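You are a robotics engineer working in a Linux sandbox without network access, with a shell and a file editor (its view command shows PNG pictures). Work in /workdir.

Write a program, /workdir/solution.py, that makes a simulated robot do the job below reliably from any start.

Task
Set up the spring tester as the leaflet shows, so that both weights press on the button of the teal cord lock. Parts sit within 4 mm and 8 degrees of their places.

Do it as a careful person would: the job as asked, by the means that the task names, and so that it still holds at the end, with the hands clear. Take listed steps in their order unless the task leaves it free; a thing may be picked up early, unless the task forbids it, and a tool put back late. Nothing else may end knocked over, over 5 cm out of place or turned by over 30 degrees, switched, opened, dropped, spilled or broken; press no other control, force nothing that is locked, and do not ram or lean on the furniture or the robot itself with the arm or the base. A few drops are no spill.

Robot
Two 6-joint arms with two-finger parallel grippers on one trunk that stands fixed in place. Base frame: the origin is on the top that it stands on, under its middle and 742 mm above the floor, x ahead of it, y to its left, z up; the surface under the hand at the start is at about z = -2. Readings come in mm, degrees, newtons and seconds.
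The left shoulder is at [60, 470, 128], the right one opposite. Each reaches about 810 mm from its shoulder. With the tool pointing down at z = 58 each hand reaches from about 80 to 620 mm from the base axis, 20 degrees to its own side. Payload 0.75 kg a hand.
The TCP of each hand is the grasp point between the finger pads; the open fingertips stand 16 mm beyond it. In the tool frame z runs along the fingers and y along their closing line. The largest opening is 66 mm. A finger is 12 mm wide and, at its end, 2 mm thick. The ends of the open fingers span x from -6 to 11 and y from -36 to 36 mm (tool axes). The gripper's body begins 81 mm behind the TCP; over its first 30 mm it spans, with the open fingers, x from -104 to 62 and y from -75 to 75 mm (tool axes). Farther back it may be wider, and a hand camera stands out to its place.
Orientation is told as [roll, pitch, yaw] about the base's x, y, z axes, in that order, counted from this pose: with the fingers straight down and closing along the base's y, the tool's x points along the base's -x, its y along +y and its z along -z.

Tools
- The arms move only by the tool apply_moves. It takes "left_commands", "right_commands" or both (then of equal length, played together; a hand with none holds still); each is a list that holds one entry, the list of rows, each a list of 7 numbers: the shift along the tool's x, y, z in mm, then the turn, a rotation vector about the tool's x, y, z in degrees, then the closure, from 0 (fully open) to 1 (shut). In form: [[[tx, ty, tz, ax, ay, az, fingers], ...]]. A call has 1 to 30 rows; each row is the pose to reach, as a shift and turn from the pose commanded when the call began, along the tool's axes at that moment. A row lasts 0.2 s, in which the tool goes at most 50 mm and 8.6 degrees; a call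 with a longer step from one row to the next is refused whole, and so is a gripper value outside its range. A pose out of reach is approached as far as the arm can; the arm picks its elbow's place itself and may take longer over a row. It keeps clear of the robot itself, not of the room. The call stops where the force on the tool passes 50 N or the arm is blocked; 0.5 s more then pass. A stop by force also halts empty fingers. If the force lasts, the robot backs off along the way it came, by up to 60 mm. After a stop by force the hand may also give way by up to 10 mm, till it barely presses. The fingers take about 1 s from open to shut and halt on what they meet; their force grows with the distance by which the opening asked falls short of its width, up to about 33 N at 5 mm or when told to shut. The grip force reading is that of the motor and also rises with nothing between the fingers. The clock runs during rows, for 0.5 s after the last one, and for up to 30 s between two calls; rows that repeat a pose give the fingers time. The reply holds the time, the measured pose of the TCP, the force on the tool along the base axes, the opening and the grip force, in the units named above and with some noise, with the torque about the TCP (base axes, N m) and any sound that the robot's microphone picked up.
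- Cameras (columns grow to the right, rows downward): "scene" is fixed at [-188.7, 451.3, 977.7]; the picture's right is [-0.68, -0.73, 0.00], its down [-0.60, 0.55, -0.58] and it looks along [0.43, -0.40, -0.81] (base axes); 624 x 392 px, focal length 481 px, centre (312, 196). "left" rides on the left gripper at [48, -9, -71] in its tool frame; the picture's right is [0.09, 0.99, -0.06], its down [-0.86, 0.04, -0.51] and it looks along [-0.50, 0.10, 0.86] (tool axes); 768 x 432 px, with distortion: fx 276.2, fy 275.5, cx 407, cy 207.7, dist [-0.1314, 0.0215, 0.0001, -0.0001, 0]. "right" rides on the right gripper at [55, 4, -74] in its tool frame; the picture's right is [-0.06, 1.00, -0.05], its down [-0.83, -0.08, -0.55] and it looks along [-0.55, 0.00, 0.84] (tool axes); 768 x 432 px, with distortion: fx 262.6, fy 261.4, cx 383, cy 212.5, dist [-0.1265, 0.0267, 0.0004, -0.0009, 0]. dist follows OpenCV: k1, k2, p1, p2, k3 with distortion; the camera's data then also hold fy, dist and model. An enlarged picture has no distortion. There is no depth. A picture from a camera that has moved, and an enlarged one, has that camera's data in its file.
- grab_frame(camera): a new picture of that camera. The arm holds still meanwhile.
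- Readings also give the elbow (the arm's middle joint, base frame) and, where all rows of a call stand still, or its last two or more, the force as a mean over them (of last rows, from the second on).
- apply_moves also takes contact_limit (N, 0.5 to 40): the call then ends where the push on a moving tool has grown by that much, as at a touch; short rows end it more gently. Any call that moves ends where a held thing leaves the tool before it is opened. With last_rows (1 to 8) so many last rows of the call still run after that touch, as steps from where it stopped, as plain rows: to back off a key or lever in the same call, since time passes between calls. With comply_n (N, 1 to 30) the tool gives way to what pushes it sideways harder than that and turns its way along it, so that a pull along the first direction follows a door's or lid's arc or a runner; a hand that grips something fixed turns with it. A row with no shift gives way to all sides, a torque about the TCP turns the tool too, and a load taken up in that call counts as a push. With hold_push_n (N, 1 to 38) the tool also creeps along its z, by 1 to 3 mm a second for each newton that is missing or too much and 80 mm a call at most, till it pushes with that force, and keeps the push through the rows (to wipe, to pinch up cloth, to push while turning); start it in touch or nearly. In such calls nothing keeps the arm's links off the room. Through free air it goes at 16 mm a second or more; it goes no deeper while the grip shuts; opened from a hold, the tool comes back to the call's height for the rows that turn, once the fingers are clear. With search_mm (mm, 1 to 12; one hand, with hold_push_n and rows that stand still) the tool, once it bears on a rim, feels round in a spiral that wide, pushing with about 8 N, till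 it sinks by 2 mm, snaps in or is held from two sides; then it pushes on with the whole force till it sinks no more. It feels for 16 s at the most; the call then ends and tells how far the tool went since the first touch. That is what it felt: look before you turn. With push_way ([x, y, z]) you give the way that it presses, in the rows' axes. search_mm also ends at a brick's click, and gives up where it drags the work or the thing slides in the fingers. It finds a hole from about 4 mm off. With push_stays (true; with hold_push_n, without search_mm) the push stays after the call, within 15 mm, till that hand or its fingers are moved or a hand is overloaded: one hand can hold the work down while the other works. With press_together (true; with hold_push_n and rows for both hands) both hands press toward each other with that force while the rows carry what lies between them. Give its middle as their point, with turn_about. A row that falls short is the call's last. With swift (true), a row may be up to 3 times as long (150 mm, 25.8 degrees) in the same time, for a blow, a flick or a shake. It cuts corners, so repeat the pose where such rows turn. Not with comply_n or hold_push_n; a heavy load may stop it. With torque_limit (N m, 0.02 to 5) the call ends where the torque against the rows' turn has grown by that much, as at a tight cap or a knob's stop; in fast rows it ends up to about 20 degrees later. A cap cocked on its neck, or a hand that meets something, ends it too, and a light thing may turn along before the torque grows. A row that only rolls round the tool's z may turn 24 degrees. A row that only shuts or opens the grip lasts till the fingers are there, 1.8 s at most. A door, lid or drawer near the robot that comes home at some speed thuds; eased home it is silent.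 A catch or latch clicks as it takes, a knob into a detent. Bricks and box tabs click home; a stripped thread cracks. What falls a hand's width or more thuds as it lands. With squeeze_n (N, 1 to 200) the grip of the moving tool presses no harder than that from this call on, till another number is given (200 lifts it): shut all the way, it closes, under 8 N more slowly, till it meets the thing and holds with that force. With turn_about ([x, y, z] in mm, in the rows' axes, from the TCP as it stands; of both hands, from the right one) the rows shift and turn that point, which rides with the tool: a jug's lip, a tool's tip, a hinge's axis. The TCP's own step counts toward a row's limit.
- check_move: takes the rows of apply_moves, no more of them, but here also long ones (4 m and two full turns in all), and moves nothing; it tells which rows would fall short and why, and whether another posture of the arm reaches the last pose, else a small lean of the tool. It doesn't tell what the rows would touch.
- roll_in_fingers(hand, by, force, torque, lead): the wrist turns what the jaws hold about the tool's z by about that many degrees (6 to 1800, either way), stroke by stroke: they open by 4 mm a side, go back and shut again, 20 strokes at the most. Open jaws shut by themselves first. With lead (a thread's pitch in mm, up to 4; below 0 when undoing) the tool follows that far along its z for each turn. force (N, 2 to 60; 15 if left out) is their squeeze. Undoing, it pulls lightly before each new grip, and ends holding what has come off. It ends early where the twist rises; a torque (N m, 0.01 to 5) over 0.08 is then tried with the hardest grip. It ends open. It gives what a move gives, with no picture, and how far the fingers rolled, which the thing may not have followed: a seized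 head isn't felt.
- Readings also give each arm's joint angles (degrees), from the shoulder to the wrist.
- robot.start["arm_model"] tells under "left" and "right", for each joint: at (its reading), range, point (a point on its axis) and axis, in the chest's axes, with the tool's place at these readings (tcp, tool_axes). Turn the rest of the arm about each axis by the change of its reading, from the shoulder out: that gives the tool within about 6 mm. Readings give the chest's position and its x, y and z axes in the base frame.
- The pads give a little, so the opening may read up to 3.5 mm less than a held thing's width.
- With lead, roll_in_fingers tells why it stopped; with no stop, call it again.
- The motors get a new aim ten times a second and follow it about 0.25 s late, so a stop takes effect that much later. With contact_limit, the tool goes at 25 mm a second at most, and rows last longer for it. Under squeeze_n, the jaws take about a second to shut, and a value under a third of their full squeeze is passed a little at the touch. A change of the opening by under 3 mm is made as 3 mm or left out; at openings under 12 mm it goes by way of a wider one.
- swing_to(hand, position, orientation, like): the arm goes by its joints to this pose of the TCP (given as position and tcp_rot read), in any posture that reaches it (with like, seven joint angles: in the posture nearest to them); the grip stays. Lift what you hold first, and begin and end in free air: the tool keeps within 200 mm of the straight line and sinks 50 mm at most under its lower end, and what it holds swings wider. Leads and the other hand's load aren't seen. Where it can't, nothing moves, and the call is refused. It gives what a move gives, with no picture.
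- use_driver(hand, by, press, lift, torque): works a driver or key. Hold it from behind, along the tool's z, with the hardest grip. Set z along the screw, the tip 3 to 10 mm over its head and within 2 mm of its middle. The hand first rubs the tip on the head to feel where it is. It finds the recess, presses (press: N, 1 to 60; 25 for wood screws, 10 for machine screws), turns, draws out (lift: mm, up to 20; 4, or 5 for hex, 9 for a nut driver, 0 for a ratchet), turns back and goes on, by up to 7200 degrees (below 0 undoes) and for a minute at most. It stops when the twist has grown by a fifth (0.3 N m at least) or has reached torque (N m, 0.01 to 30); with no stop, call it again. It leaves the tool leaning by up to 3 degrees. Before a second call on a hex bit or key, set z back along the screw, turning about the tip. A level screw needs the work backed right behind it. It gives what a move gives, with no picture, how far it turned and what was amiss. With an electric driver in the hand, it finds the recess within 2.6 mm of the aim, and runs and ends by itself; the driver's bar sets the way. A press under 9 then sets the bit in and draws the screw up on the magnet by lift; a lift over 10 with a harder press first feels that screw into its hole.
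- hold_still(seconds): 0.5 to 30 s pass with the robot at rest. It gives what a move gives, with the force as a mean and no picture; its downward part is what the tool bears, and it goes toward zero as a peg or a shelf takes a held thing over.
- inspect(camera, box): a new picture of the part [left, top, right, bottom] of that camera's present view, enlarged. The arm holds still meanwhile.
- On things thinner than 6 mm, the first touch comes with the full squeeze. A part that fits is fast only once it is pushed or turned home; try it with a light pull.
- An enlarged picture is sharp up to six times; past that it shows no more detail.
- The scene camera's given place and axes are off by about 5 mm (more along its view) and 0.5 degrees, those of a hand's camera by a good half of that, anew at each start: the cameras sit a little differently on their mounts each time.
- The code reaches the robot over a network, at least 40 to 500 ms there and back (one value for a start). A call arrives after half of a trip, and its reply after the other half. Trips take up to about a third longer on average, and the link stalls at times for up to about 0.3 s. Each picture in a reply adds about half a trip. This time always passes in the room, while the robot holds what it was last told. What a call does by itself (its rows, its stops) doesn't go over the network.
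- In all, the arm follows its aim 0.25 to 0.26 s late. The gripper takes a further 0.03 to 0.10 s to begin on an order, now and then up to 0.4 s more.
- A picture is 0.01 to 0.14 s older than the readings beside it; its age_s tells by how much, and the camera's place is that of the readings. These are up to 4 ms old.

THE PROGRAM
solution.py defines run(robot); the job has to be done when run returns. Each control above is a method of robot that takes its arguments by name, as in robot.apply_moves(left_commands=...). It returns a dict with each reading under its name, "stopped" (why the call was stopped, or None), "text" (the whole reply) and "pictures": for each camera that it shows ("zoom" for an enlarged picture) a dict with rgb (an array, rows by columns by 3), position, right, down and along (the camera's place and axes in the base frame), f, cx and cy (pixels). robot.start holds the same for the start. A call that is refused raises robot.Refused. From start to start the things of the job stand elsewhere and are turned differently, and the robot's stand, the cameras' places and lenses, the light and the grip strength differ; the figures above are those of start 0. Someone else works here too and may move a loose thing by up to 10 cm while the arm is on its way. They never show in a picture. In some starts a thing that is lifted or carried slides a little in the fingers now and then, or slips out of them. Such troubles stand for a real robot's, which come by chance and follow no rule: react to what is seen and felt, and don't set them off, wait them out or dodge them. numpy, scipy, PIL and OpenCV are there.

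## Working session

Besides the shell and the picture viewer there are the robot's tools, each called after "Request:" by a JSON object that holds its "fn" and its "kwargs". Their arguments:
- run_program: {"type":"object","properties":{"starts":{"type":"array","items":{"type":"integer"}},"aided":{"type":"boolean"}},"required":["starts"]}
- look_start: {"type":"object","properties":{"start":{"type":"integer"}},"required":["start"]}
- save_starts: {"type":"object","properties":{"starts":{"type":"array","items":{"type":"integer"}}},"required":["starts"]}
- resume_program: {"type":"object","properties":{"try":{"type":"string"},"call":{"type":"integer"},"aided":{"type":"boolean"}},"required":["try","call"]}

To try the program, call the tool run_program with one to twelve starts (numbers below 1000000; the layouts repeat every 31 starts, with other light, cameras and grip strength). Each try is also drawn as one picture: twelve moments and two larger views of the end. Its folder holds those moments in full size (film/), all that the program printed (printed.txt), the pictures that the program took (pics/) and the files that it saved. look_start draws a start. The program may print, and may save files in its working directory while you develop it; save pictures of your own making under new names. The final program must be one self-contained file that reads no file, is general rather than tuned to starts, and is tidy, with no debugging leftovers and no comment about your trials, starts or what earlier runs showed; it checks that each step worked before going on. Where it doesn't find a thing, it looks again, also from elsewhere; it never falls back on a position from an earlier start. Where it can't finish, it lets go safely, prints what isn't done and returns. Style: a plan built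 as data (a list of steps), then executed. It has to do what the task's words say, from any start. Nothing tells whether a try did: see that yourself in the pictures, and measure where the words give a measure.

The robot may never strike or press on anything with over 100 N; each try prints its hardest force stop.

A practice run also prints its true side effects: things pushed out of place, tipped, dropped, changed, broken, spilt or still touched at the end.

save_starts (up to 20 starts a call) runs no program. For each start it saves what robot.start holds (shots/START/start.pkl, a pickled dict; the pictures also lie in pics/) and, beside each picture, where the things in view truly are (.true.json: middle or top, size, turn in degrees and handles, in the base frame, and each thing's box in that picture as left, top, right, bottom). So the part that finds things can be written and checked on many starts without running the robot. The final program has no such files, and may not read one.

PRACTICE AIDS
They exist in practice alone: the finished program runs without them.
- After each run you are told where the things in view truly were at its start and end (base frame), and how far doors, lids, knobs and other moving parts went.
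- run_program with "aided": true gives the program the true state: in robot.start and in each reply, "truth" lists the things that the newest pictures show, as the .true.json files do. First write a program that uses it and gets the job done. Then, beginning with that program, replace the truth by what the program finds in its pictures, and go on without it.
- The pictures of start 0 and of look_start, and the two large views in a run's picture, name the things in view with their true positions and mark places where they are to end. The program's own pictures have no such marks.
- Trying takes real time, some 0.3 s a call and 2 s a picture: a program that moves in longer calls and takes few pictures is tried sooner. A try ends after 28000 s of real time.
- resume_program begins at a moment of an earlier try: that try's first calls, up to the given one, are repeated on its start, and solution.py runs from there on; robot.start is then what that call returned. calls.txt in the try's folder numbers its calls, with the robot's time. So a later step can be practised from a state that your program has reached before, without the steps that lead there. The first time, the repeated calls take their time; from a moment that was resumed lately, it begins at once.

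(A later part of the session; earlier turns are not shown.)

```bash
cd /workdir && cat src/c_shapes.py src/d_vision.py
```

```text
# ---------------------------------------------------------------- shapes


class Shape:
    """Convex pieces, which hide and bump, and the edges that a picture shows.

    Edges are `lines` (two ends), and, round upright axes, `rings` (x, z, radius, depth under z)
    and the outlines of `sleeves` (x, radius, foot, top).
    """

    def __init__(self, pieces, lines=(), rings=(), sleeves=()):
        self.faces = [np.unique(ConvexHull(piece).equations.round(5), axis=0) for piece in pieces]
        self.pieces, self.lines, self.rings, self.sleeves = pieces, list(lines), list(rings), list(sleeves)
        self.corners = np.vstack(pieces)
        self.middle = (self.corners.min(0) + self.corners.max(0)) / 2
        self.radius = norm(self.corners - self.middle, axis=1).max()
        self.height = self.corners[:, 2].max()

    def joined(self, other, x, z):
        place = x * X + z * Z
        return Shape(self.pieces + [piece + place for piece in other.pieces],
                     self.lines + [line + place for line in other.lines],
                     self.rings + [np.add(ring, (x, z, 0, 0)) for ring in other.rings],
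                     self.sleeves + [np.add(sleeve, (x, 0, z, z)) for sleeve in other.sleeves])

    def gap(self, points):
        return np.min([(points @ face[:, :3].T + face[:, 3]).max(-1) for face in self.faces], 0)

    def hides(self, points, eye):
        hidden = np.zeros(len(points), bool)
        close = norm(np.cross(unit(points - eye), self.middle - eye), axis=1) < self.radius
        for face in self.faces:
            near, far = points[close] @ face[:, :3].T + face[:, 3] + 0.15, face[:, :3] @ eye + face[:, 3] + 0.15
            crossing = near / (near - far + 1e-9)
            hidden[close] |= np.where(near >= far, crossing, 0).max(1) < np.where(near < far, crossing, 1).min(1)
        return hidden

    def edges(self, eye, spacing):
        """Points on the edges, their directions, and the points whose being in sight counts for them."""
        lines, rows = list(self.lines), []
        for x, radius, foot, top in self.sleeves:
            aside = np.degrees(np.arccos(radius / max(norm((eye - x * X)[:2]), radius)))
            for rim in x * X + radius * turns_about(2, heading(eye - x * X) + np.array([aside, -aside]))[..., 0]:
                lines.append((rim + foot * Z, rim + top * Z))
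        for a, b in np.array(lines, float):
            count = int(norm(np.cross(b - a, unit(eye - a))) / spacing + 0.5)
            points = a + np.outer(np.arange(count) + 0.5, b - a) / max(count, 1)
            rows.append(np.hstack([points, 0 * points + unit(b - a), points]))
        for x, z, radius, depth in self.rings:
            axes = turns_about(2, np.linspace(0, 360, int(6.3 * radius / spacing) + 2, endpoint=False))
            points = (x, 0, z) + radius * axes[..., 0]
            rows.append(np.hstack([points - depth * Z, axes[..., 1], points]))
        return np.split(np.vstack(rows), 3, axis=1)


def rectangle(xs, ys, z):
    corners = box(xs, ys, [z])[[0, 1, 3, 2, 0]]
    return list(zip(corners, corners[1:]))


def hole(x, z, radius, chamfer):
    return [(x, z, radius, chamfer), (x, z, radius + chamfer, 0)]


def drum(*levels):
    """Corners of a round piece with a (radius, z) at each level."""
    spokes = turns_about(2, np.arange(0, 360, 15.0))[..., 0]
    return np.vstack([radius * spokes + z * Z for radius, z in levels])


def block(length, width, height, rings=(), marks=()):
    xs, ys = (-length / 2, length / 2), (-width / 2, width / 2)
    uprights = list(zip(box(xs, ys, [0]), box(xs, ys, [height])))
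    return Shape([box(xs, ys, (0, height))], [*rectangle(xs, ys, 0), *rectangle(xs, ys, height), *uprights, *marks], rings)


def turned(*sections, rings=()):
    """A stack of cylinders, each (radius, foot, top, chamfer at the foot, chamfer at the top)."""
    levels = [{(r - low, foot), (r, foot + low), (r, top - high), (r - high, top)} for r, foot, top, low, high in sections]
    rims = [(0, z, radius, 0) for level in levels for radius, z in sorted(level)]
    return Shape([drum(*level) for level in levels], (), [*rims, *rings],
                 [(0, r, foot + low, top - high) for r, foot, top, low, high in sections])


def finger_shape(opening):
    """Both fingers in the tool's frame, drawn a little too large."""
    blade = np.vstack([box((-3.5, 9.5), (-1, 3.5), [17.5]), box((-30, 30), (7, 36), [-57])])
    mount = box((-30, 30), (7, 90), (-75, -45))
    return Shape([(piece + Y * opening / 2) * (1, side, 1) for piece in (blade, mount) for side in (1, -1)])


def hand_balls(opening):
    """Balls (x, y, z, radius) that fill the hand, in the tool's frame."""
    balls = [(50, 0, -82, 17), (35, 0, -92, 16), (-12, 0, -120, 38), (-60, 0, -115, 30), (-95, 0, -116, 36),
             (0, 0, -165, 40), (0, 0, -200, 42), *[(*place, 19) for place in box((-5, 16), range(-65, 66, 26), [-86])]]
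    for depth, across, side in box((1, 4, 8, 14, 22, 33, 47, 63, 80), (-1, 0, 1), (-1, 1)):
        radius = 0.75 + 0.17 * depth
        balls.append((3 - 0.04 * depth + across * (4.2 + 0.14 * depth),
                      side * (opening / 2 + 0.11 * depth + radius), 16 - depth, radius))
    return np.array(balls)


HAND = Shape([box((-120, 65), (-80, 80), (-240, 20))])
TRUNK = Shape([drum((56, -10), (56, 65), (40, 125)) - 5 * X,
               np.vstack([drum((32, 100)) - 5 * X, box((-250, -70), (-60, 60), [750])]),
               *[box((-155, 182), (y - 102, y + 102), (-10, 22)) for y in (-470, 470)],
               *[np.vstack([box((-140, 135), (y - 75, y + 75), (0, 80)), box((20, 100), (y - 60, y + 60), [160])])
                 for y in (-470, 470)]])
LEAFLET = Shape([np.vstack([box((0, 193), (-215, 215), (-10, 3)), box([135], (-215, 215), [268])])])
FENCE = Shape([np.vstack([box((-200, 600), [-680], (-200, 900)), box((-200, 180), [565], (-200, 900)),
                          box([600], [485], (-200, 900))])])  # the arms keep inside it, off the walls


# ---------------------------------------------------------------- the things of the job

UPRIGHT = 0 * Z
ANY_SPIN = frame(turns_about(2, np.arange(0, 360, 15.0)))
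END_FOR_END = frame(turn(180 * Y), 59 * Z)


@dataclass(eq=False)
class Kind:
    name: str
    shape: Shape
    colour: object  # a test on a pixel's redness, blueness and lightness, each against the table's
    size: float  # scale of its patch of colour
    deck: float  # height of that patch
    rests: tuple = (UPRIGHT,)  # turns to the ways in which it can lie, the likeliest first
    grips: tuple = ()  # where the fingertips pinch it (shift and turn), each with its width there
    spins: tuple = tuple(ANY_SPIN)  # moves that leave it looking the same
    parks: tuple = (UPRIGHT,)  # the rests in which it may be put down on the table
    weight: float = 0.4
    plain: bool = False  # whether it has its colour all over
    headings: tuple = (0,)  # how it may be turned against its patch

    def lying(self, rest, yaw, place):
        """Its pose when it lies that way with its middle over a place."""
        pose = frame(turn(yaw * Z) @ turn(rest)) @ shift(-self.shape.middle)
        return shift(place - carry(pose, self.shape.corners)[:, 2].min() * Z) @ pose


BASE = Kind("base", block(130, 80, 18, hole(-42, 18, 4.2, 1) + hole(0, 18, 12.2, 1) + hole(42, 18, 4.2, 1),
                          rectangle((-35, 35), (-35.5, -22.5), 18)),
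            lambda red, blue, light: (blue > 0.15) & (blue - red > 0.17) & (blue + red > 0), 36, 18, headings=(0, 180))
RACK = Kind("rack", block(124, 100, 22),
            lambda red, blue, light: (red - blue > 0.28) & (abs(red - 0.35) < 0.2), 40, 22, headings=(0, 90))
BRIDGE = Kind("bridge", block(108, 22, 14, hole(-42, 14, 4.3, 1) + hole(0, 14, 4.2, 1) + hole(42, 14, 4.3, 1)),
              lambda red, blue, light: (red > 0.45) & (red + blue > 0.3), 16, 14, (UPRIGHT, 90 * X),
              tuple(((x, 0, 7, 0, 0, 0), 22) for x in (0, -20, 20)) + (((0, 0, 7, 90, 0, 0), 14),), tuple(ANY_SPIN[::12]))
WEIGHT = Kind("weight", turned((22, 0, 18, 0, 0), rings=hole(0, 18, 6, 1.2)),
              lambda red, blue, light: is_grey(red, blue) & (light < -0.35), 13, 18, (UPRIGHT, 90 * Y),
              (((0, 0, 9.5, 0, 0, 0), 44),), weight=2.0)
ROD = Kind("push rod", turned((4, 0, 36.3, 1, 0), (22, 36.3, 41, 0, 0), (5.5, 41, 91, 0, 1.8)),
           lambda red, blue, light: is_grey(red, blue) & (light > -0.65), 12, 41, (UPRIGHT, 109 * Y, 63 * Y),
           (((0, 0, 74, 0, 0, 0), 11), ((0, 0, 62, 0, 0, 0), 11)), parks=(109 * Y,))
NEST = Kind("nest", turned((12, 0, 16, 1, 0.5), rings=hole(0, 16, 5.7, 1.3)),
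            lambda red, blue, light: (red > 0.08) & (red + blue < -0.08), 8, 16, (UPRIGHT, 90 * Y, 180 * Y),
            (((0, 0, 11, 0, 0, 0), 24),), parks=(UPRIGHT, 90 * Y))
POST = Kind("post", turned((4, 0, 9.5, 1.2, 0), (7, 9.5, 49.5, 0, 0), (4, 49.5, 59, 0, 1.2)),
            lambda red, blue, light: is_grey(red, blue), 7, 14, (UPRIGHT, 90 * Y),
            (((0, 0, 38, 0, 0, 0), 14), ((0, 0, 43, 0, 0, 0), 14)), (*ANY_SPIN, *END_FOR_END @ ANY_SPIN), (90 * Y,))
LOCK = Kind("cord lock", turned((5.3, 0, 15.3, 0, 0), (5, 15.3, 16.7, 0, 0), (3.7, 16.7, 20.7, 0, 0), (5.15, 20.7, 23.1, 0, 0)),
            lambda red, blue, light: (red < -0.17) & (red + blue < -0.08), 6, 11, (90 * Y, UPRIGHT, 180 * Y),
            (((0, 0, 13.3, 0, 0, 0), 11), ((0, 0, 7, 0, 0, 0), 11)), parks=(UPRIGHT, 90 * Y), weight=0.0, plain=True)
RACK_HOLES = box((-42, 42), (-25, 25), [13])


def is_grey(red, blue):
    return (abs(red - 0.15) < 0.09) & (abs(blue - 0.11) < 0.13)


def is_table(red, blue):
    return (abs(red) < 0.075) & (blue < 0.07) & (blue > -0.16)


class Thing:
    def __init__(self, kind):
        self.kind = kind
        self.pose = None  # where it was last seen
        self.score = 0.0  # how surely; 0 while it is missing
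        self.seat = None  # its pose on the base, once it is fitted

    @property
    def shape(self):
        return self.kind.shape

    def middle(self):
        return carry(self.pose, self.shape.middle)


# ---------------------------------------------------------------- seeing

Sighting = namedtuple("Sighting", "pose score support share certainty")
CELL = 3.0
MAP = box(np.arange(-30, 720, CELL), np.arange(-750, 600, CELL), [0]).reshape(250, 450, 3)


def blurred(layer, mm):
    return cv2.GaussianBlur(layer.astype(np.float32), (0, 0), mm / CELL)


class View:
    """An undistorted picture, its camera's pose, the fingers' shape and pose, and the table's tint."""

    def __init__(self, picture, camera, fingers, green):
        self.camera, self.fingers, self.green = camera, fingers, green
        self.focal, self.centre = picture["f"], np.array([picture["cx"], picture["cy"]]) - 0.5
        self.image = cv2.GaussianBlur(np.array(picture["rgb"], np.float32), (0, 0), 0.8)
        self.size = np.array(self.image.shape[1::-1])

    @cached_property
    def tones(self):
        """Colour and, counting less because of shadows, brightness, as logarithms."""
        logs = np.log(self.image + 15)
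        return 1.4 * logs - 1.15 * logs.mean(2, keepdims=True)

    @cached_property
    def grain(self):
        """For each pixel, how surely an edge runs there and its direction, as a doubled angle."""
        smooth = cv2.GaussianBlur(self.tones, (0, 0), 1.0)
        slope = (cv2.Sobel(smooth, -1, 1, 0) + 1j * cv2.Sobel(smooth, -1, 0, 1)) / 4
        power = (abs(slope) ** 2).sum(2)
        return (slope ** 2).sum(2) / (0.5 * power + 0.5 * cv2.dilate(power, np.ones((5, 5))) + 4 * np.median(power) + 2e-4)

    @cached_property
    def tints(self):
        """Each pixel's redness, blueness and lightness."""
        logs = np.log(self.image + 6)
        return np.dstack([logs[..., 0] - logs[..., 1], logs[..., 2] - logs[..., 1], logs[..., 1]])

    def find_green(self):
        """Takes the table's tint from the commonest green in the picture."""
        red, blue, light = np.moveaxis(self.tints, 2, 0)
        greens = self.tints[(red < -0.05) & (red + blue < -0.15) & (light > 4.2)]
        for tolerance in (0.12, 0.06):
            if len(greens) > 5000:
                self.green = np.append(np.median(greens[:, :2], 0), np.percentile(greens[:, 2], 70))
                greens = greens[norm((greens - self.green)[:, :2], axis=1) < tolerance]
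        return self.green

    def from_above(self, z):
        """The tints on the map's cells at a height, and which cells the picture covers steeply enough."""
        pixels, rays = self.project(MAP + z * Z), MAP + z * Z - self.camera[:3, 3]
        covered = ((pixels > 0) & (pixels < self.size - 1)).all(2) & (unit(rays)[..., 2] < -0.55)
        return np.moveaxis(self.at(self.tints, pixels) - self.green, 2, 0), covered

    def patches(self, kind, z):
        """The middle and the heading of each patch on the table that has a kind's colour and size."""
        tints, covered = self.from_above(z)
        mask = kind.colour(*tints) & covered
        merit = blurred(mask, kind.size) - blurred(mask, 1.6 * kind.size)
        peaks = (merit > 0.13) & (merit == cv2.dilate(merit, np.ones((int(kind.size) | 1,) * 2)))
        peaks &= blurred(is_table(*tints[:2]) & covered, kind.size + 20) > 0.06
        for peak in MAP[peaks][np.argsort(-merit[peaks])]:
            cells = MAP[mask][norm(MAP[mask] - peak, axis=1) < 1.3 * kind.shape.radius]
            middle, (length, width), yaw = cv2.minAreaRect(cells[:, :2].astype(np.float32))
            yield np.append(middle, 0) if kind.shape.lines else peak, yaw + 90 * (width > length)

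    def project(self, points):
        local = carry(inverse(self.camera), points)
        return local[..., :2] / np.maximum(local[..., 2:], 1e-3) * self.focal + self.centre

    def shows(self, points, blockers=()):
        pixels = self.project(points)
        shown = ((pixels > 3) & (pixels < self.size - 4)).all(1)
        for shape, pose in [self.fingers, *blockers]:
            back = inverse(pose)
            shown[shown] = ~shape.hides(carry(back, points[shown]), carry(back, self.camera[:3, 3]))
        return shown

    def at(self, layer, pixels):
        columns, rows = np.moveaxis(np.clip(pixels + 0.5, 0, self.size - 1).astype(int), -1, 0)
        return layer[rows, columns]

    def outline(self, shape, pose, blockers):
        """The edge points in sight, their normals in the picture, and what share of all edges they are."""
        eye = carry(inverse(pose), self.camera[:3, 3])
        points, ways, probes = shape.edges(eye, max(2.5 * norm(eye - shape.middle) / self.focal, shape.radius / 35))
        facing = ~shape.hides(probes, eye) & (norm(np.cross(ways, unit(points - eye)), axis=1) > 0.4)
        shown = facing & self.shows(carry(pose, probes), blockers)
        along = unit(self.project(carry(pose, points + 0.01 * ways)) - self.project(carry(pose, points)))
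        return points[shown], along[shown, ::-1] * (1, -1), shown.sum() / facing.sum()

    def crossings(self, pixels, normals, reach):
        """Along each normal, the distances to the four clearest edges and their weights."""
        steps = np.arange(-reach - 2, reach + 3.0)
        spots = (pixels[:, None] + steps[:, None] * normals[:, None]).astype(np.float32)
        aside = (normals[:, None, ::-1] * (1.5, -1.5)).astype(np.float32)
        sharp, clear = (norm(strip[:, 2:] - strip[:, :-2], axis=2) for strip in (
            sum(cv2.remap(layer, spots + k * aside, None, cv2.INTER_LINEAR, borderMode=cv2.BORDER_REPLICATE)
                for k in (-1, 0, 1)) / 3 for layer in (self.image, self.tones)))
        before, peak, after = sharp[:, :-2], sharp[:, 1:-1], sharp[:, 2:]
        is_peak = (peak > before) & (peak >= after)
        distance = steps[2:-2] + is_peak * 0.5 * (before - after) / (before - 2 * peak + after - 1e-6)
        weight = is_peak * clear[:, 1:-1] ** 2 / (clear[:, 1:-1] ** 2 + 0.05 ** 2)
        best = np.argsort(-weight, axis=1)[:, :4]
        return np.take_along_axis(distance, best, 1), np.take_along_axis(weight, best, 1)

    def locate(self, kind, pose, pivot, doubt, blockers=()):
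        """Fits a thing's edges to the picture. `doubt` is how far it may be shifted and turned in `pivot`'s axes."""
        shape, doubt, held = kind.shape, np.array(doubt, float), inverse(pivot) @ pose
        unseen = Sighting(pose, 0.0, 0.0, 0.0, np.zeros((6, 6)))
        coloured = np.ones(self.size[::-1], bool)
        if kind.plain:
            red, blue, light = np.moveaxis(self.tints - self.green, 2, 0)
            coloured = cv2.dilate(np.uint8(kind.colour(red, blue, light) | (light < -1.6)), np.ones((7, 7))) > 0

        def agreement(pixels, normals):
            along = (self.at(self.grain, pixels) * (normals[:, 0] - 1j * normals[:, 1]) ** 2).real
            return np.where(self.at(coloured, pixels), along + 0.15 * kind.plain, -0.6)

        def placed(change):
            return pivot @ nudge(change * doubt) @ held

        def flow(change, points):
            pixels = self.project(carry(placed(change), points))
            moved = [self.project(carry(placed(change + step), points)) for step in np.eye(6) * 1e-3]
            return pixels, np.stack(moved - pixels, -1) * 1e3

        def slid(change):
            """The best plain shift of the outline across the picture, and its merit."""
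            points, normals, _ = self.outline(shape, placed(change), blockers)
            if len(points) < 12:
                return -np.inf, change
            few = slice(None, None, len(points) // 160 + 1)
            pixels, motion = flow(change, points[few])
            drift = motion.mean(0) * (1, 1, 1, 0, 0, 0)
            spread = drift @ drift.T + np.eye(2)
            reach = np.minimum(3 * np.sqrt(np.diag(spread)), 70)
            slides = box(*[np.arange(-r, r, max(1.0, r / 35)) for r in reach], [0])[:, :2]
            changes = change + slides @ inverse(spread) @ drift
            merit = agreement(pixels + slides[:, None], normals[few]).mean(1) - 0.008 * (changes ** 2).sum(1)
            return merit.max(), changes[merit.argmax()]

        loosest = 3 + doubt[3:].argmax()
        turns = (0, -0.6, 0.6, -1.2, 1.2, -2, 2) if doubt[loosest] > 2.5 else (0,)
        change = max((slid(np.eye(6)[loosest] * amount) for amount in turns), key=lambda option: option[0])[1]
        noise = max(0.3, 0.15 * self.focal / norm(carry(pose, shape.middle) - self.camera[:3, 3]))
        for width in (6.0, 3.0, 1.5):
            points, normals, share = self.outline(shape, placed(change), blockers)
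            if len(points) < 12:
                return unseen
            pixels, motion = flow(change, points)
            slopes, first = (motion * normals[..., None]).sum(1), change
            distance, weight = self.crossings(pixels, normals, int(2 * width))
            for blur in width * np.array([1, 0.8, 0.65, 0.5, 0.45, 0.4]):
                pull = weight * np.exp(-0.5 * ((distance - (slopes @ (change - first))[:, None]) / blur) ** 2)
                wanted = (pull * distance).sum(1) / (pull.sum(1) + 1e-9) + slopes @ first
                trust = pull.sum(1) / (pull.sum(1) + 0.15) * min(1, 30 / len(points)) / (noise ** 2 + (blur / 3) ** 2)
                certainty = slopes.T @ (slopes * trust[:, None])
                change = np.linalg.solve(certainty + np.eye(6), slopes.T @ (trust * wanted))
        pixels = self.project(carry(placed(change), points))
        match, apart = agreement(pixels, normals), np.unique(pixels // 4, axis=0, return_index=True)[1]
        return Sighting(placed(change), match.mean() * min(1, share / 0.25) - 0.002 * change @ change,
                        (match[apart] - 0.1).sum(), share, certainty / np.outer(doubt, doubt))
```

```bash
cd /workdir && cat src/e_world.py
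```

```text
# ---------------------------------------------------------------- what is where, and how to get there

PINCH = np.array([3.0, 0, 14.5])  # the gripping point between the fingertips
SPARE = 10.0  # how much wider than a thing the fingers open
Move = namedtuple("Move", "cost arm tool width goal")


def leaning(tilts):
    """Tool poses that point down and lean, with the camera's side low for positive tilts."""
    return frame(turns_about(1, -np.asarray(tilts, float)) @ TOOL_DOWN)


HOLDS = leaning(np.arange(-135, 136, 7.5)) @ shift(-PINCH)


class World:
    def __init__(self, arms):
        self.arms = arms
        self.things = [Thing(kind) for kind in (BASE, RACK, BRIDGE, WEIGHT, WEIGHT, ROD, NEST, POST, POST, LOCK)]
        self.base, self.rack, self.rod = (self.loose(kind)[0] for kind in (BASE, RACK, ROD))
        self.table = 0.0
        self.shunned = []  # arms and postures in which the present step has failed
        self.seen, self.bare = np.zeros((2, *MAP.shape[:2]), bool)
        # Until the table has been looked over, tall things may stand anywhere and leaflets all along the back.
        self.room, self.clutter_height = np.zeros(MAP.shape[:2]), 100.0
        self.leaflets = [shift((380, y, 0)) for y in (-420, 0, 420)]

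    def loose(self, kind):
        return [thing for thing in self.things if thing.kind is kind and thing.seat is None]

    def solids(self, *but):
        return [(TRUNK, np.eye(4))] + [(thing.shape, thing.pose) for thing in self.things if thing.score and thing not in but]

    def note(self, thing, sighting):
        thing.pose, thing.score = sighting.pose, sighting.score
        if thing is self.base and self.rod.seat is not None:
            self.rod.pose = thing.pose @ self.rod.seat
        elif thing.seat is not None:
            thing.seat = inverse(self.base.pose) @ thing.pose

    def attach(self, thing, holder, x, z):
        """From now on a fitted part counts as a piece of its holder; the rod, which sways, stays apart."""
        if thing is self.rod:
            thing.seat = inverse(holder.pose) @ thing.pose
        else:
            holder.kind = replace(holder.kind, shape=holder.shape.joined(thing.shape, x, z))
            self.things.remove(thing)

    def top_at(self, place, kind):
        """The height of what a thing would lie on at a place: the table, or a larger flat thing."""
        return self.table + max([0] + [
            thing.kind.deck for thing in self.things if thing.score and thing.shape.lines and thing.kind.size > kind.size + 5
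            and thing.shape.gap(carry(inverse(thing.pose), (*place[:2], self.table + 7))) < 0])

    def map_table(self, view):
        tints, covered = view.from_above(self.table)
        covered[covered] = view.shows(MAP[covered] + self.table * Z, self.solids())
        self.seen |= covered
        self.bare |= covered & (blurred(is_table(*tints[:2]), 3) > 0.7)

    def map_obstacles(self):
        """Finds the two leaflets by their front feet; whatever else covers the table counts as clutter."""
        bare, covered = self.bare.astype(np.float32), (self.seen & ~self.bare).astype(np.float32)
        around = box(*[np.arange(-95, 96) * CELL] * 2, [0]).reshape(191, 191, 3)
        yaws, merits = np.arange(-40, 41, 2.0), []
        for yaw in yaws:
            depth, side, _ = np.moveaxis(around @ turn(yaw * Z), 2, 0)
            front, foot, under = (((abs(side) < 210) & (depth > a) & (depth < b)).astype(np.float32)
                                  for a, b in ((-15, 0), (0, 15), (6, 180)))
            merits.append(np.minimum(cv2.filter2D(bare, -1, front), cv2.filter2D(covered, -1, foot))
                          - cv2.filter2D(bare, -1, foot + 0.3 * under) - 0.5 * cv2.filter2D(covered, -1, front))
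        merits = np.array(merits) * (abs(MAP[..., 0] - 430) < 150)
        self.leaflets = []
        while len(self.leaflets) < 2 and merits.max() > 60:
            best, row, column = np.unravel_index(merits.argmax(), merits.shape)
            self.leaflets.append(frame(turn(yaws[best] * Z), MAP[row, column] + self.table * Z))
            merits *= abs(MAP[..., 1] - MAP[row, column, 1]) > 390
        clutter = (blurred(covered, 5) > 0.7) | (blurred(self.seen, 40) < 0.05)
        for shape, pose in self.solids():
            for z in (5, 38):
                clutter &= shape.gap(carry(inverse(pose), MAP + (self.table + z) * Z)) > 14
        self.room, self.clutter_height = CELL * cv2.distanceTransform(np.uint8(~clutter), cv2.DIST_L2, 5), 42.0

    def gaps(self, arm, q, hand, *but):
        """How far the arm stays from each obstacle (rows) in each posture (columns)."""
        centres, radii = arm.body(q, hand)
        cells = np.clip((centres[..., :2] - MAP[0, 0, :2]) / CELL + 0.5, 0, np.array(MAP.shape[:2]) - 1).astype(int)
        height = centres[..., 2] - self.table
        gaps = [height + 3, -FENCE.gap(centres), np.maximum(self.room[cells[..., 0], cells[..., 1]] - 4, height - self.clutter_height)]
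        for shape, pose in (*self.solids(*but), *[(LEAFLET, pose) for pose in self.leaflets],
                            *[(HAND, other.tool()) for other in self.arms if other is not arm]):
            local = carry(inverse(pose), centres)
            gap = norm(local - shape.middle, axis=-1) - shape.radius
            close = gap < radii + 30
            gap[close] = shape.gap(local[close])
            gaps.append(gap)
        return (np.array(gaps) - radii).min(-1)

    def strain(self, arm, tools, hand, *but, margin=12.0):
        """How awkward and how cramped tool poses are; infinite for those that can't be taken."""
        q = arm.solve(tools)
        slack = np.minimum(q - LOWEST, HIGHEST - q)
        possible = (slack > 0).all(-1) & (tools[..., 2, 2] < -0.1)
        q, slack, tools = q[possible], slack[possible], tools[possible]
        gaps = self.gaps(arm, q, hand, *but)
        cramped = np.where(gaps < -2, np.inf, np.maximum(1 - gaps / margin, 0) ** 2 + 2 * np.maximum(1 - 6 * gaps / margin, 0) ** 2)
        awkward = (np.maximum(1 - slack / 20, 0) ** 2).sum(1) + (q[:, 3] / 150) ** 2 + (q[:, 5] / 220) ** 2
        awkward += sum(2 * np.exp(-(norm(q - posture, axis=1) / 25) ** 2) for failed, posture in self.shunned if failed is arm)
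        cost = np.full(possible.shape, np.inf)
        cost[possible] = cramped.sum(0) + awkward + 2 * (tools[:, 2, 0] + 0.2) ** 2 + 10 * tools[:, 2, 1] ** 2
        return cost

    def vantages(self, arm, points, distance, hand, *but):
        """Tool poses from which the camera looks at one of the points past the fingertips, and their costs."""
        ahead = arm.mount[:3, 3] + distance * unit(np.array([-0.27, 0, 1]))
        tools = (shift(np.reshape(points, (-1, 1, 1, 3))) @ ANY_SPIN[::2, None] @ leaning([-30, -10, 10, 30])
                 @ shift(-ahead)).reshape(-1, 4, 4)
        costs = self.strain(arm, tools, hand, *but, margin=40.0)
        if not (costs < 4).any():
            raise Trouble(f"the {arm.side} hand has no room to look from")
        return tools[costs < 4], costs[costs < 4]

    def route(self, arm, goal, hand, *but):
        """Closely spaced postures that lead to a tool pose clear of everything."""
        start, end = arm.q, arm.solve(goal)
        wanted = np.minimum(self.gaps(arm, np.array([start, end]), hand, *but).min(1) - 1, 20)
        lowest = min(arm.tool()[2, 3], goal[2, 3])
        if norm((goal - arm.tool())[:2, 3]) > 50 or abs(end - start).max() > 30:
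            lowest = self.table + 110 + hand[:, 2].max()
        best = (-np.inf, None)
        detours = itertools.product((0, 40, 90, 140, 190), (0, 60, 130, 200, -61), *[(0, -35, -80)] * 2)
        for rise, inward, *ends in sorted(detours, key=norm):
            first, last = arm.raised(start, lowest + rise, ends[0]), arm.raised(end, lowest + rise, ends[1])
            corners = [start, first, arm.raised((first + last) / 2, lowest + rise, inward), last, end]
            way = np.vstack([np.linspace(a, b, 30) for a, b in zip(corners, corners[1:])])
            gaps = self.gaps(arm, way, hand, *but).min(1)
            if (gaps >= wanted).all():
                return way
            best = max(best, ((gaps - np.minimum(wanted - 2, 4)).min(), way), key=lambda option: option[0])
        if best[0] < 0:
            raise Trouble(f"the {arm.side} arm has no clear way")
        return best[1]

    def access(self, arm, tools, width, thing, rise):
        """The cost of coming down onto tool poses from that much higher."""
        hand = hand_balls(width + SPARE)
        costs = self.strain(arm, tools, hand, thing)
        for up in (rise / 2, rise):
            possible = np.isfinite(costs)
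            costs[possible] = np.maximum(costs[possible], self.strain(arm, shift(up * Z) @ tools[possible], hand, thing))
        return costs

    def holds(self, thing, pose, rise=30.0, travel=0.0):
        """For each arm, grip and tilt: the best tool pose for holding a thing at a pose, and its cost."""
        shape = (len(self.arms), len(thing.kind.grips), len(HOLDS))
        tools, costs = np.zeros((*shape, 4, 4)), np.zeros(shape)
        for (i, arm), (j, (grip, width)) in itertools.product(enumerate(self.arms), enumerate(thing.kind.grips)):
            options = pose @ np.array(thing.kind.spins)[:, None] @ nudge(grip) @ HOLDS
            cost = self.access(arm, options, width, thing, rise) + 0.2 * j + travel * abs(arm.solve(options) - arm.q).sum(-1)
            tools[i, j], costs[i, j] = options[cost.argmin(0), range(len(HOLDS))], cost.min(0)
        return tools, costs

    def free_poses(self, thing):
        """Ways to lay a thing down on clear stretches of the table."""
        places = MAP[::6, ::6].reshape(-1, 3) + self.table * Z
        room = np.min([(self.room * self.bare)[::6, ::6].ravel()]
                      + [shape.gap(carry(inverse(pose), places + z * Z)) for shape, pose in self.solids(thing) for z in (5, 38)], 0)
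        merit = np.where(room > thing.shape.radius + 8, np.minimum(room, 80) - 0.15 * norm(places - (230, 0, 0), axis=1), -np.inf)
        for _ in range(7):
            if np.isfinite(merit.max()):
                place = places[merit.argmax()]
                merit[norm(places - place, axis=1) < 70] = -np.inf
                for rest in thing.kind.parks:
                    stands = abs(turn(rest)[2, 2]) > 0.99 and not thing.shape.lines
                    for yaw in range(0, 360, 360 if stands else 45):
                        yield thing.kind.lying(rest, yaw, place)

    def plan(self, thing, goal, rise):
        """The best way to take a thing to its goal, or else to a place on the table that leads on to it."""
        tools, taking = self.holds(thing, thing.pose, travel=0.002)
        placing = self.holds(thing, goal, rise)
        placing = placing[1] + 60 * placing[0][..., 2, 0] ** 4

        def best(costs, pose):
            arm, grip, tilt = np.unravel_index(costs.argmin(), costs.shape)
            return Move(costs.min(), self.arms[arm], tools[arm, grip, tilt], thing.kind.grips[grip][1], pose)

        moves = [best(taking + placing, None)]
        if moves[0].cost > 9:
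            relays = [(pose, self.holds(thing, pose)[1] + 1.5) for pose in self.free_poses(thing)]
            for _ in range(3):
                placing = np.min([placing] + [there + (there + placing).min() for _, there in relays], 0)
            moves += [best(taking + there + (there + placing).min(), pose) for pose, there in relays]
        return min(moves, key=lambda move: move.cost)
```

```bash
cd /workdir && cat src/f_job.py
```

```text
# ---------------------------------------------------------------- the job

# How far a thing may be from where it is expected: three shifts and three turns.
UNCALIBRATED = (12, 12, 12, 3, 3, 6)
SPOTTED = (6, 6, 4, 1, 1, 8)
KNOWN = (3, 3, 4, 0.6, 0.6, 3)
SWAYING = (3, 3, 3, 2, 2, 1)
JUST_SEEN = (1, 1, 0.5, 0.1, 0.1, 0.5)
SEATED = (1.5, 1.5, 3, 2, 2, 2)
HELD_FAST = (1, 0.7, 1, 0.5, 1, 0.5)
SLIPPED = (2.5, 0.7, 2.5, 1, 4, 1)
# How far an arm may be from its readings: six joint angles, then the camera's shifts and turns.
ARM_DOUBT = np.array([1.5, 0.5, 0.5, 4, 1.5, 1.7, 2.5, 2.5, 2.5, 0.25, 0.25, 0.25])
CONFIRMED, RECOGNISED = 0.33, 0.48  # the least scores of a thing where it is expected, and elsewhere


def score_of(sighting):
    return sighting.score


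class Job:
    def __init__(self, robot):
        self.robot = robot
        self.arms = [Arm(robot, "left"), Arm(robot, "right")]
        self.world = World(self.arms)
        self.arm = self.arms[0]  # the one at work; the other waits at its side
        self.aimed = (self.arm, self.arm.q)  # where it was last sent
        self.kind, self.holder, self.seat, self.depth = None, None, None, 0.0  # the fitting at hand
        self.held, self.grip, self.width = None, None, 0.0  # the thing in the fingers, its pose in the tool, its width
        self.origin = None  # where it was picked up

    # ---- moving

    def hand(self):
        """Balls that fill the working hand and what it holds."""
        if self.held is None:
            return hand_balls(self.arm.opening)
        points = carry(self.grip, self.held.shape.edges(100 * X, 12)[0])
        return np.vstack([hand_balls(self.width), np.insert(points, 3, 3.0, axis=1)])

    def go(self, tool):
        self.aimed = (self.arm, self.arm.solve(tool))
        self.arm.glide(self.world.route(self.arm, tool, self.hand(), self.held))
        if norm((self.arm.tool() - tool)[:3, 3]) > 15:
            raise Trouble(f"the {self.arm.side} arm fell short of its goal")

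    def rise(self, height):
        start = self.arm.tool()
        self.arm.follow(np.array([self.arm.raised(self.arm.q, start[2, 3] + up)
                                  for up in height * np.linspace(0, 1, int(height / 6) + 3)[1:] ** 1.5]))

    def park(self):
        self.go(frame(TOOL_DOWN, (320, 0.9 * self.arm.shoulder[1], 330)))

    def use(self, arm):
        if arm is not self.arm:
            self.park()
            self.arm = arm

    def park_both(self):
        for arm in sorted(self.arms, key=lambda arm: -arm.tool()[2, 3]):
            self.arm = arm
            self.park()

    # ---- looking

    def look(self, shape=None, pose=None, margin=12):
        """A picture from the working hand: enlarged round a shape, or whole."""
        arm, points = self.arm, None
        arm.come_to_rest()
        if shape is not None:
            points = (carry(pose, shape.corners)[:, None] + box(*[(-margin, margin)] * 2, [0])).reshape(-1, 3)
        picture = self.robot.inspect(camera=arm.side, box=arm.window(points))["pictures"]["zoom"]
        if self.held:
            self.held.pose = arm.tool() @ self.grip
        view = View(picture, arm.tool() @ arm.mount, (finger_shape(arm.opening), arm.tool()), arm.green)
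        if shape is None:
            arm.green = view.find_green()
        return view

    def sight(self, thing, doubt):
        """Measures a thing where it is expected, and tells whether it is there."""
        sighting = self.look(thing.shape, thing.pose).locate(
            thing.kind, thing.pose, shift(thing.middle()), doubt, self.world.solids(thing))
        if sighting.score > CONFIRMED:
            self.world.note(thing, sighting)
        return sighting.score > CONFIRMED

    def suspects(self, view, kind):
        """For each place in a whole picture where a thing of a kind may be, the poses that it may have there."""
        world = self.world
        seats = [self.goal()] if kind is self.kind else []
        if kind is POST and world.rack.score:
            seats += list(world.rack.pose @ shift(RACK_HOLES))
        for pose in seats:
            if view.shows(carry(pose, np.outer((0.3, 1), kind.shape.height * Z))).all():
                yield [(pose, 1.0)]
        for place, yaw in itertools.islice(view.patches(kind, world.table + kind.deck - 3), 4):
            lift = world.top_at(place, kind) - world.table
            place = place + world.table * Z + lift * (view.camera[:3, 3] - place) / view.camera[2, 3]
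            yield [(kind.lying(rest, yaw + more, place), 0.82 if number else 1.0) for number, rest in enumerate(kind.rests)
                   for more in ((0, 180) if abs(turn(rest)[0, 2]) > 0.1 else kind.headings)]

    def examine(self, kind, guesses, doubt):
        """The best fit among the guesses at one place, in an enlarged picture."""
        view = self.look(kind.shape, guesses[0][0], 20)
        others = self.world.solids(*self.world.loose(kind))
        sightings = []
        for pose, likelihood in guesses:
            sighting = view.locate(kind, pose, shift(carry(pose, kind.shape.middle)), doubt, others)
            if sighting.score > 0.2:
                sighting = view.locate(kind, sighting.pose, shift(carry(sighting.pose, kind.shape.middle)), doubt, others)
            sightings.append(sighting._replace(score=sighting.score * likelihood * min(1, sighting.share / 0.55)))
        return max(sightings, key=score_of)

    def scan(self, view):
        """Looks in a whole picture for the things that are missing."""
        world = self.world
        for kind in dict.fromkeys(thing.kind for thing in world.things if not thing.score):
            sightings = []
            for guesses in self.suspects(view, kind):
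                place = carry(guesses[0][0], kind.shape.middle)
                if not any(thing.score and not thing.shape.lines and thing.seat is None
                           and norm((thing.middle() - place)[:2]) < 1.3 * thing.kind.size + 3 for thing in world.things):
                    sightings.append(self.examine(kind, guesses, SPOTTED))
            for sighting in sorted(sightings, key=score_of, reverse=True):
                alike = [thing for thing in world.things if thing.kind is kind]
                missing = [thing for thing in alike if not thing.score]
                if missing and sighting.score > RECOGNISED and not any(
                        thing.score and norm(thing.middle() - carry(sighting.pose, kind.shape.middle)) < 12 for thing in alike):
                    world.note(missing[0], sighting)

    def sweep(self, arms, near=None):
        """Yields whole pictures, each of where most is still unseen, and the share that has never been seen."""
        world = self.world
        places = box(range(40, 560, 20), range(-480, 450, 20), [world.table])
        places = places[TRUNK.gap(places) > 10]
        need = np.ones(len(places)) if near is None else 0.003 + np.exp(-(norm((places - near)[:, :2], axis=1) / 110) ** 2)
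        fresh = np.ones(len(places), bool)
        aims = box(range(100, 500, 75), range(-350, 351, 100), [world.table])
        choices = []
        for arm in arms:
            tools, costs = world.vantages(arm, aims, 370, self.hand(), self.held)
            cameras = tools @ arm.mount
            rays = places - cameras[:, None, :3, 3]
            right, down, along = np.moveaxis(rays @ cameras[:, :3, :3], 2, 0)
            tips = carry(inverse(arm.mount), carry(self.grip, self.held.shape.corners) if self.held else [PINCH])
            lens = arm.lens
            sees = ((abs(right) < 0.8 * lens["cx"] / lens["f"] * along) & (down > -0.78 * lens["cy"] / lens["f"] * along)
                    & (down < (min(tips[:, 1] / tips[:, 2]) - 0.1) * along) & (unit(rays)[..., 2] < -0.76))
            choices.append((arm, tools, costs, sees))
        for _ in range(24):
            gains = [sees @ need / (4 + costs + 0.005 * abs(arm.solve(tools) - arm.q).sum(1) + 3 * (arm is not self.arm))
                     for arm, tools, costs, sees in choices]
            which = np.argmax([gain.max() for gain in gains])
            (arm, tools, costs, sees), best = choices[which], gains[which].argmax()
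            self.use(arm)
            if not self.held and arm.opening < WIDEST - 5:
                arm.fingers(WIDEST)
            self.go(tools[best])
            need[sees[best]] *= 0.1
            fresh &= ~sees[best]
            costs += 4 * (norm((tools - tools[best])[:, :3, 3], axis=1) < 60)
            yield self.look(), fresh.mean()

    def seek(self, thing):
        """Searches for a thing and its like, first round where it was last seen."""
        alike = self.world.loose(thing.kind)
        for lost in alike + [self.world.rack] * (thing.kind is POST):
            lost.score = 0.0
        views = self.sweep([self.arm] if self.held else self.arms, None if thing.pose is None else thing.middle())
        for number, (view, _) in enumerate(views):
            self.scan(view)
            if (all if number < 12 else any)(lost.score for lost in alike):
                return
        raise Trouble(f"the {thing.kind.name} is nowhere to be seen")

    def spot_base(self, view):
        sightings = [self.examine(BASE, guesses, UNCALIBRATED) for guesses in self.suspects(view, BASE)]
        return max((sighting for sighting in sightings if sighting.score > 0.55), key=score_of, default=None)

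    def calibrate(self):
        """Learns the joints' and cameras' errors and the table's height by viewing the base from many sides."""
        world, records = self.world, []
        sighting = next(filter(None, (self.spot_base(view) for view, _ in self.sweep(self.arms, 200 * X))), None)
        if sighting is None:
            raise Trouble("the base is nowhere to be seen")
        world.note(world.base, sighting)

        def adopt(values):
            for arm, errors in zip(self.arms, values[:24].reshape(2, 12) * ARM_DOUBT):
                arm.offsets, arm.mount = errors[:6], arm.told_mount @ nudge(errors[6:])
            world.base.pose = frame(turn(values[27] * Z), values[24:27])

        def misfit(values):
            adopt(values)
            return np.concatenate([values[:24], [values[26] / 10]] + [
                weight @ as_six(inverse(world.base.pose @ pivot) @ arm.tool(q) @ arm.mount @ seen @ pivot)
                for arm, q, seen, pivot, weight in records])

        values = np.concatenate([np.zeros(24), sighting.pose[:3, 3], [heading(sighting.pose[:3, 0])]])
        for arm in sorted(self.arms, key=lambda arm: arm is not self.arm):
            self.use(arm)
            visited = []
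            for distance in (320, 260, 230, 230, 230, 230, 230, 230):
                tools, costs = world.vantages(arm, world.base.middle(), distance, self.hand())
                novelty = np.min([norm((arm.solve(tools) - q) * (1, 1, 1, 1, 1, 0.4), axis=1) for q in visited] or [0], 0)
                self.go(tools[np.argmax(novelty / 25 - costs)])
                visited.append(arm.q)
                sighting = self.spot_base(self.look())
                if sighting:
                    pivot = inverse(sighting.pose) @ shift(carry(sighting.pose, BASE.shape.middle))
                    weight = np.linalg.cholesky(inverse(inverse(sighting.certainty) + np.diag([0.16] * 3 + [0.06] * 3))).T
                    records.append((arm, arm.q, inverse(arm.tool() @ arm.mount) @ sighting.pose, pivot, weight))
                    values = least_squares(misfit, values, loss="soft_l1", f_scale=2.0, ftol=1e-4).x
                    adopt(values)
                    world.table = values[26]
            errors = norm(misfit(values)[25:].reshape(-1, 6), axis=1)
            if sum(error < 6 for error, record in zip(errors, records) if record[0] is arm) < 6:
                raise Trouble(f"the {arm.side} hand's views of the base disagree")

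    def survey(self):
        """Finds all the parts and the obstacles."""
        for view, unseen in self.sweep(self.arms):
            self.scan(view)
            self.world.map_table(view)
            if unseen < 0.04 and all(thing.score for thing in self.world.things):
                break
        self.world.map_obstacles()

    # ---- handling

    def hover(self, thing, tool):
        """The pose straight above a grasp from which the fingertips are clear of the thing."""
        return shift((carry(thing.pose, thing.shape.corners)[:, 2].max() - carry(tool, PINCH)[2] + 22) * Z) @ tool

    def goal(self):
        return self.holder.pose @ self.seat

    def choose(self):
        """The part to fetch and the way to take it. One that lies at the seat comes first."""
        parts = self.world.loose(self.kind)
        if not all(thing.score for thing in parts):
            self.seek(min(parts, key=score_of))
        parts = [thing for thing in parts if norm((thing.middle() - self.goal()[:3, 3])[:2]) < 60] or parts
        thing, move = min(((thing, self.world.plan(thing, self.goal(), self.depth + 15)) for thing in parts),
                          key=lambda option: option[1].cost)
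        if not np.isfinite(move.cost):
            raise Trouble(f"no hand can get at the {thing.kind.name}")
        return thing, move

    def approach(self):
        """Brings a hand over a part, looking and planning again until the plan holds from close by."""
        world, looked = self.world, False
        for _ in range(7):
            thing, move = self.choose()
            above = self.hover(thing, move.tool)
            if looked and move.arm is self.arm and abs(as_six(inverse(self.arm.tool()) @ above)).max() < 9:
                return thing, move
            self.use(move.arm)
            if abs(self.arm.opening - move.width - SPARE) > 3:
                self.arm.fingers(move.width + SPARE)
            self.go(above)
            looked = self.sight(thing, KNOWN)
            if not looked:
                thing.score = 0.0
            for other in world.things:
                if looked and other is not thing and other.score and other.seat is None and other.shape.gap(
                        carry(inverse(other.pose) @ move.tool, PINCH)) < move.width / 2 + 25:
                    self.sight(other, KNOWN)
        raise Trouble(f"the {thing.kind.name} is not where it is seen from afar")

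    def take(self, thing, move):
        arm, above = self.arm, self.hover(thing, move.tool)
        arm.settle(above, within=1.2)
        arm.line(move.tool, step=6)
        arm.settle(move.tool, within=0.7)
        arm.fingers(move.width - 2, rows=5)
        arm.fingers(0)
        self.held, self.grip, self.width, self.origin = thing, inverse(arm.tool()) @ thing.pose, move.width, thing.pose
        self.check_grip()
        arm.load = thing.kind.weight
        self.rise(above[2, 3] - move.tool[2, 3])
        self.measure_grip()

    def check_grip(self):
        if not -4 < self.arm.opening - self.width < 1.5:
            raise Trouble(f"the fingers do not hold the {self.held.kind.name}")

    def measure_grip(self):
        """Sees how the held thing sits in the fingers now."""
        self.check_grip()
        thing = self.held
        view = self.look(thing.shape, self.arm.tool() @ self.grip)
        pivot = self.arm.tool() @ shift(PINCH)

        def slipped(x, z, tip, doubt=SLIPPED):
            pose = pivot @ nudge(np.array([x, 0, z, 0, tip, 0])) @ inverse(pivot) @ thing.pose
            return view.locate(thing.kind, pose, pivot, doubt, self.world.solids(thing))

        sighting = slipped(0, 0, 0, HELD_FAST)
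        for slips in (box([0], [0], (0, -8, 8)), box((-7, 0, 7), (-7, 0, 7), range(-45, 46, 15))):
            sighting = max([sighting, *itertools.starmap(slipped, slips)], key=lambda sighting: sighting.support)
            if sighting.score > RECOGNISED:
                break
        if sighting.score < CONFIRMED:
            raise Trouble(f"the {thing.kind.name} can't be made out in the fingers")
        thing.pose, self.grip = sighting.pose, inverse(self.arm.tool()) @ sighting.pose

    def tool_for(self, goal, rise):
        """Among the like poses of the held thing at a goal, the one that suits the arm best."""
        poses = goal @ np.array(self.held.kind.spins)
        tools = poses @ inverse(self.grip)
        costs = self.world.access(self.arm, tools, self.width, self.held, rise) + 0.001 * abs(self.arm.solve(tools) - self.arm.q).sum(1)
        return poses[costs.argmin()], costs.min()

    def release(self):
        """Lets the held thing down to rest, opens the fingers and draws them up clear of it."""
        arm, thing = self.arm, self.held
        thing.pose, self.held, arm.load = arm.tool() @ self.grip, None, 0.0
        arm.fingers(self.width + SPARE, rows=4)
        self.rise((self.hover(thing, arm.tool()) - arm.tool())[2, 3])

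    def wiggle(self, tool):
        """Circles round a pose under a light push, so that chamfers can draw the held thing in."""
        phase = np.linspace(0, 1, 22)
        circle = 1.5 * np.sin(np.pi * phase)[:, None] * turns_about(2, 900 * phase)[..., 0]
        self.arm.follow(self.arm.solve(shift(circle) @ tool), press=3.0)

    def lower(self, tool_at, heights):
        """Steps down through heights until something holds the hand up, and tells the height reached."""
        for height in heights:
            self.arm.line(tool_at(height), step=4)
            lag = (self.arm.tool() - tool_at(height))[2, 3]
            if lag > 4.5:
                break
        return height + lag

    def put_down(self, goal):
        pose, _ = self.tool_for(goal, 30)
        self.go(shift(30 * Z) @ pose @ inverse(self.grip))
        self.measure_grip()
        tool = pose @ inverse(self.grip)
        self.lower(lambda height: shift(height * Z) @ tool, np.arange(12, -20, -2.5))
        self.release()

    def insert(self):
        """Lines the held thing up by eye over its seat, and lowers it in."""
        arm, thing, base, holder, depth = self.arm, self.held, self.world.base, self.holder, self.depth
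        for _ in range(3):
            pose, cost = self.tool_for(self.goal(), depth + 15)
            if not np.isfinite(cost):
                self.set_aside()
                raise Trouble(f"the {thing.kind.name} can't reach its seat as it is held")
            tool, before = pose @ inverse(self.grip), holder.pose
            aside = -25 * unit(tool[:3, 0] * (1, 1, 0)) * (holder is not base)  # or a weight hides the rod
            self.go(shift((depth + 15) * Z + aside) @ tool)
            if not self.sight(holder, KNOWN if holder is base else SWAYING):
                self.seek(base)
            elif norm((holder.pose - before)[:3, 3]) < 10:
                break
        else:
            raise Trouble(f"the {holder.kind.name} is not where it is seen from afar")
        seat = inverse(before) @ pose

        def tool_at(height):
            return holder.pose @ shift(height * Z) @ seat @ inverse(self.grip)

        self.measure_grip()
        arm.line(tool_at(depth + 15), step=8, free=True)
        arm.line(tool_at(depth + 5), step=4, free=True)
        if holder is base:
            self.sight(base, JUST_SEEN)
        self.measure_grip()
        arm.settle(tool_at(depth + 2.5), 0.6, carry(self.grip, box((-42, 42) if thing.kind is BRIDGE else [0], [0], [0])), 8)
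        heights = np.array([*np.arange(depth, max(depth - 7, 0.5), -2), *np.arange(depth - 11, 3, -7), -0.5])
        height = self.lower(tool_at, heights)
        for _ in range(2):
            if height > 1.8:
                self.wiggle(tool_at(height - 1))
                height = self.lower(tool_at, heights[heights < height - 2])
        if height > 3:
            arm.line(tool_at(depth + 6), step=4)
            raise Trouble(f"the {thing.kind.name} caught on the rim")
        self.release()
        self.rise(max(tool_at(depth + 10)[2, 3] - arm.tool()[2, 3], 1))
        self.sight(holder, JUST_SEEN if holder is base else SWAYING)
        thing.pose = holder.pose @ seat

    def is_seated(self, thing):
        error = inverse(self.goal()) @ thing.pose
        off = carry(error, thing.shape.middle) - thing.shape.middle
        return norm(off[:2]) < 3 and abs(off[2]) < 3.5 and min(
            angle_between(error[:3, 2], spin[:3, 2]) for spin in thing.kind.spins) < 6

    def fit(self, kind, x, z, depth):
        """Fetches a part, lowers it by `depth` to its place on the base or the rod, and sees that it sits there."""
        world, thing = self.world, self.held
        self.kind, self.holder, self.seat, self.depth = kind, world.rod if kind is WEIGHT else world.base, shift((x, 0, z)), depth
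        for _ in range(6):
            if self.held is None:
                thing, move = self.approach()
                if self.is_seated(thing):
                    break
                self.take(thing, move)
                if move.goal is not None:
                    self.put_down(move.goal)
                    continue
            self.insert()
            if self.sight(thing, SEATED) and self.is_seated(thing):
                break
        else:
            raise Trouble(f"the {kind.name} is not seen in its seat")
        world.attach(thing, self.holder, x, z)

    def set_aside(self):
        """Lays the held thing down on a clear stretch of the table, or else where it came from."""
        options = [self.tool_for(pose, 30) for pose in self.world.free_poses(self.held)]
        pose, cost = min(options, key=lambda option: option[1], default=(None, np.inf))
        self.put_down(pose if np.isfinite(cost) else self.origin)

    def recover(self):
        """Draws the hand up, and opens it if it has lost what it held."""
        self.world.shunned.append(self.aimed)
        if self.held and not -4 < self.arm.opening - self.width < 1.5:
            self.held.pose, self.held.score = self.arm.tool() @ self.grip, 0.0
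            self.held, self.arm.load = None, 0.0
            self.arm.fingers(min(max(self.arm.opening, self.width) + SPARE, WIDEST))
        if self.arm.tool()[2, 3] < 220:
            self.rise(40)


Step = namedtuple("Step", "name action details", defaults=[()])
PLAN = [
    Step("raise both hands", Job.park_both),
    Step("measure the arms against the base", Job.calibrate),
    Step("find the parts", Job.survey),
    Step("nest into the base's pocket", Job.fit, (NEST, 0, 12, 6)),
    Step("cord lock into the nest, button up", Job.fit, (LOCK, 0, 20, 8)),
    Step("first post into the base", Job.fit, (POST, -42, 8.5, 9.5)),
    Step("second post into the base", Job.fit, (POST, 42, 8.5, 9.5)),
    Step("bridge onto the posts", Job.fit, (BRIDGE, 0, 58, 9.5)),
    Step("push rod through the bridge", Job.fit, (ROD, 0, 43.5, 28.5)),
    Step("first weight onto the rod", Job.fit, (WEIGHT, 0, 41, 50)),
    Step("second weight onto the rod", Job.fit, (WEIGHT, 0, 59, 32)),
    Step("take both hands away", Job.park_both),
]


def attempt(job, step, tries=7):
    job.world.shunned.clear()
    for number in range(tries):
        try:
            if number:
                job.recover()
            step.action(job, *step.details)
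            return True
        except (Trouble, job.robot.Refused) as trouble:
            print(f"{step.name}: {trouble}")
    return False


def run(robot):
    job = Job(robot)
    for number, step in enumerate(PLAN):
        if not attempt(job, step):
            if job.held:
                attempt(job, Step("lay the part down", Job.set_aside), 2)
            attempt(job, PLAN[-1], 2)
            print("Not done: " + "; ".join(step.name for step in PLAN[number:]))
            return
    print("The spring tester is set up.")
```

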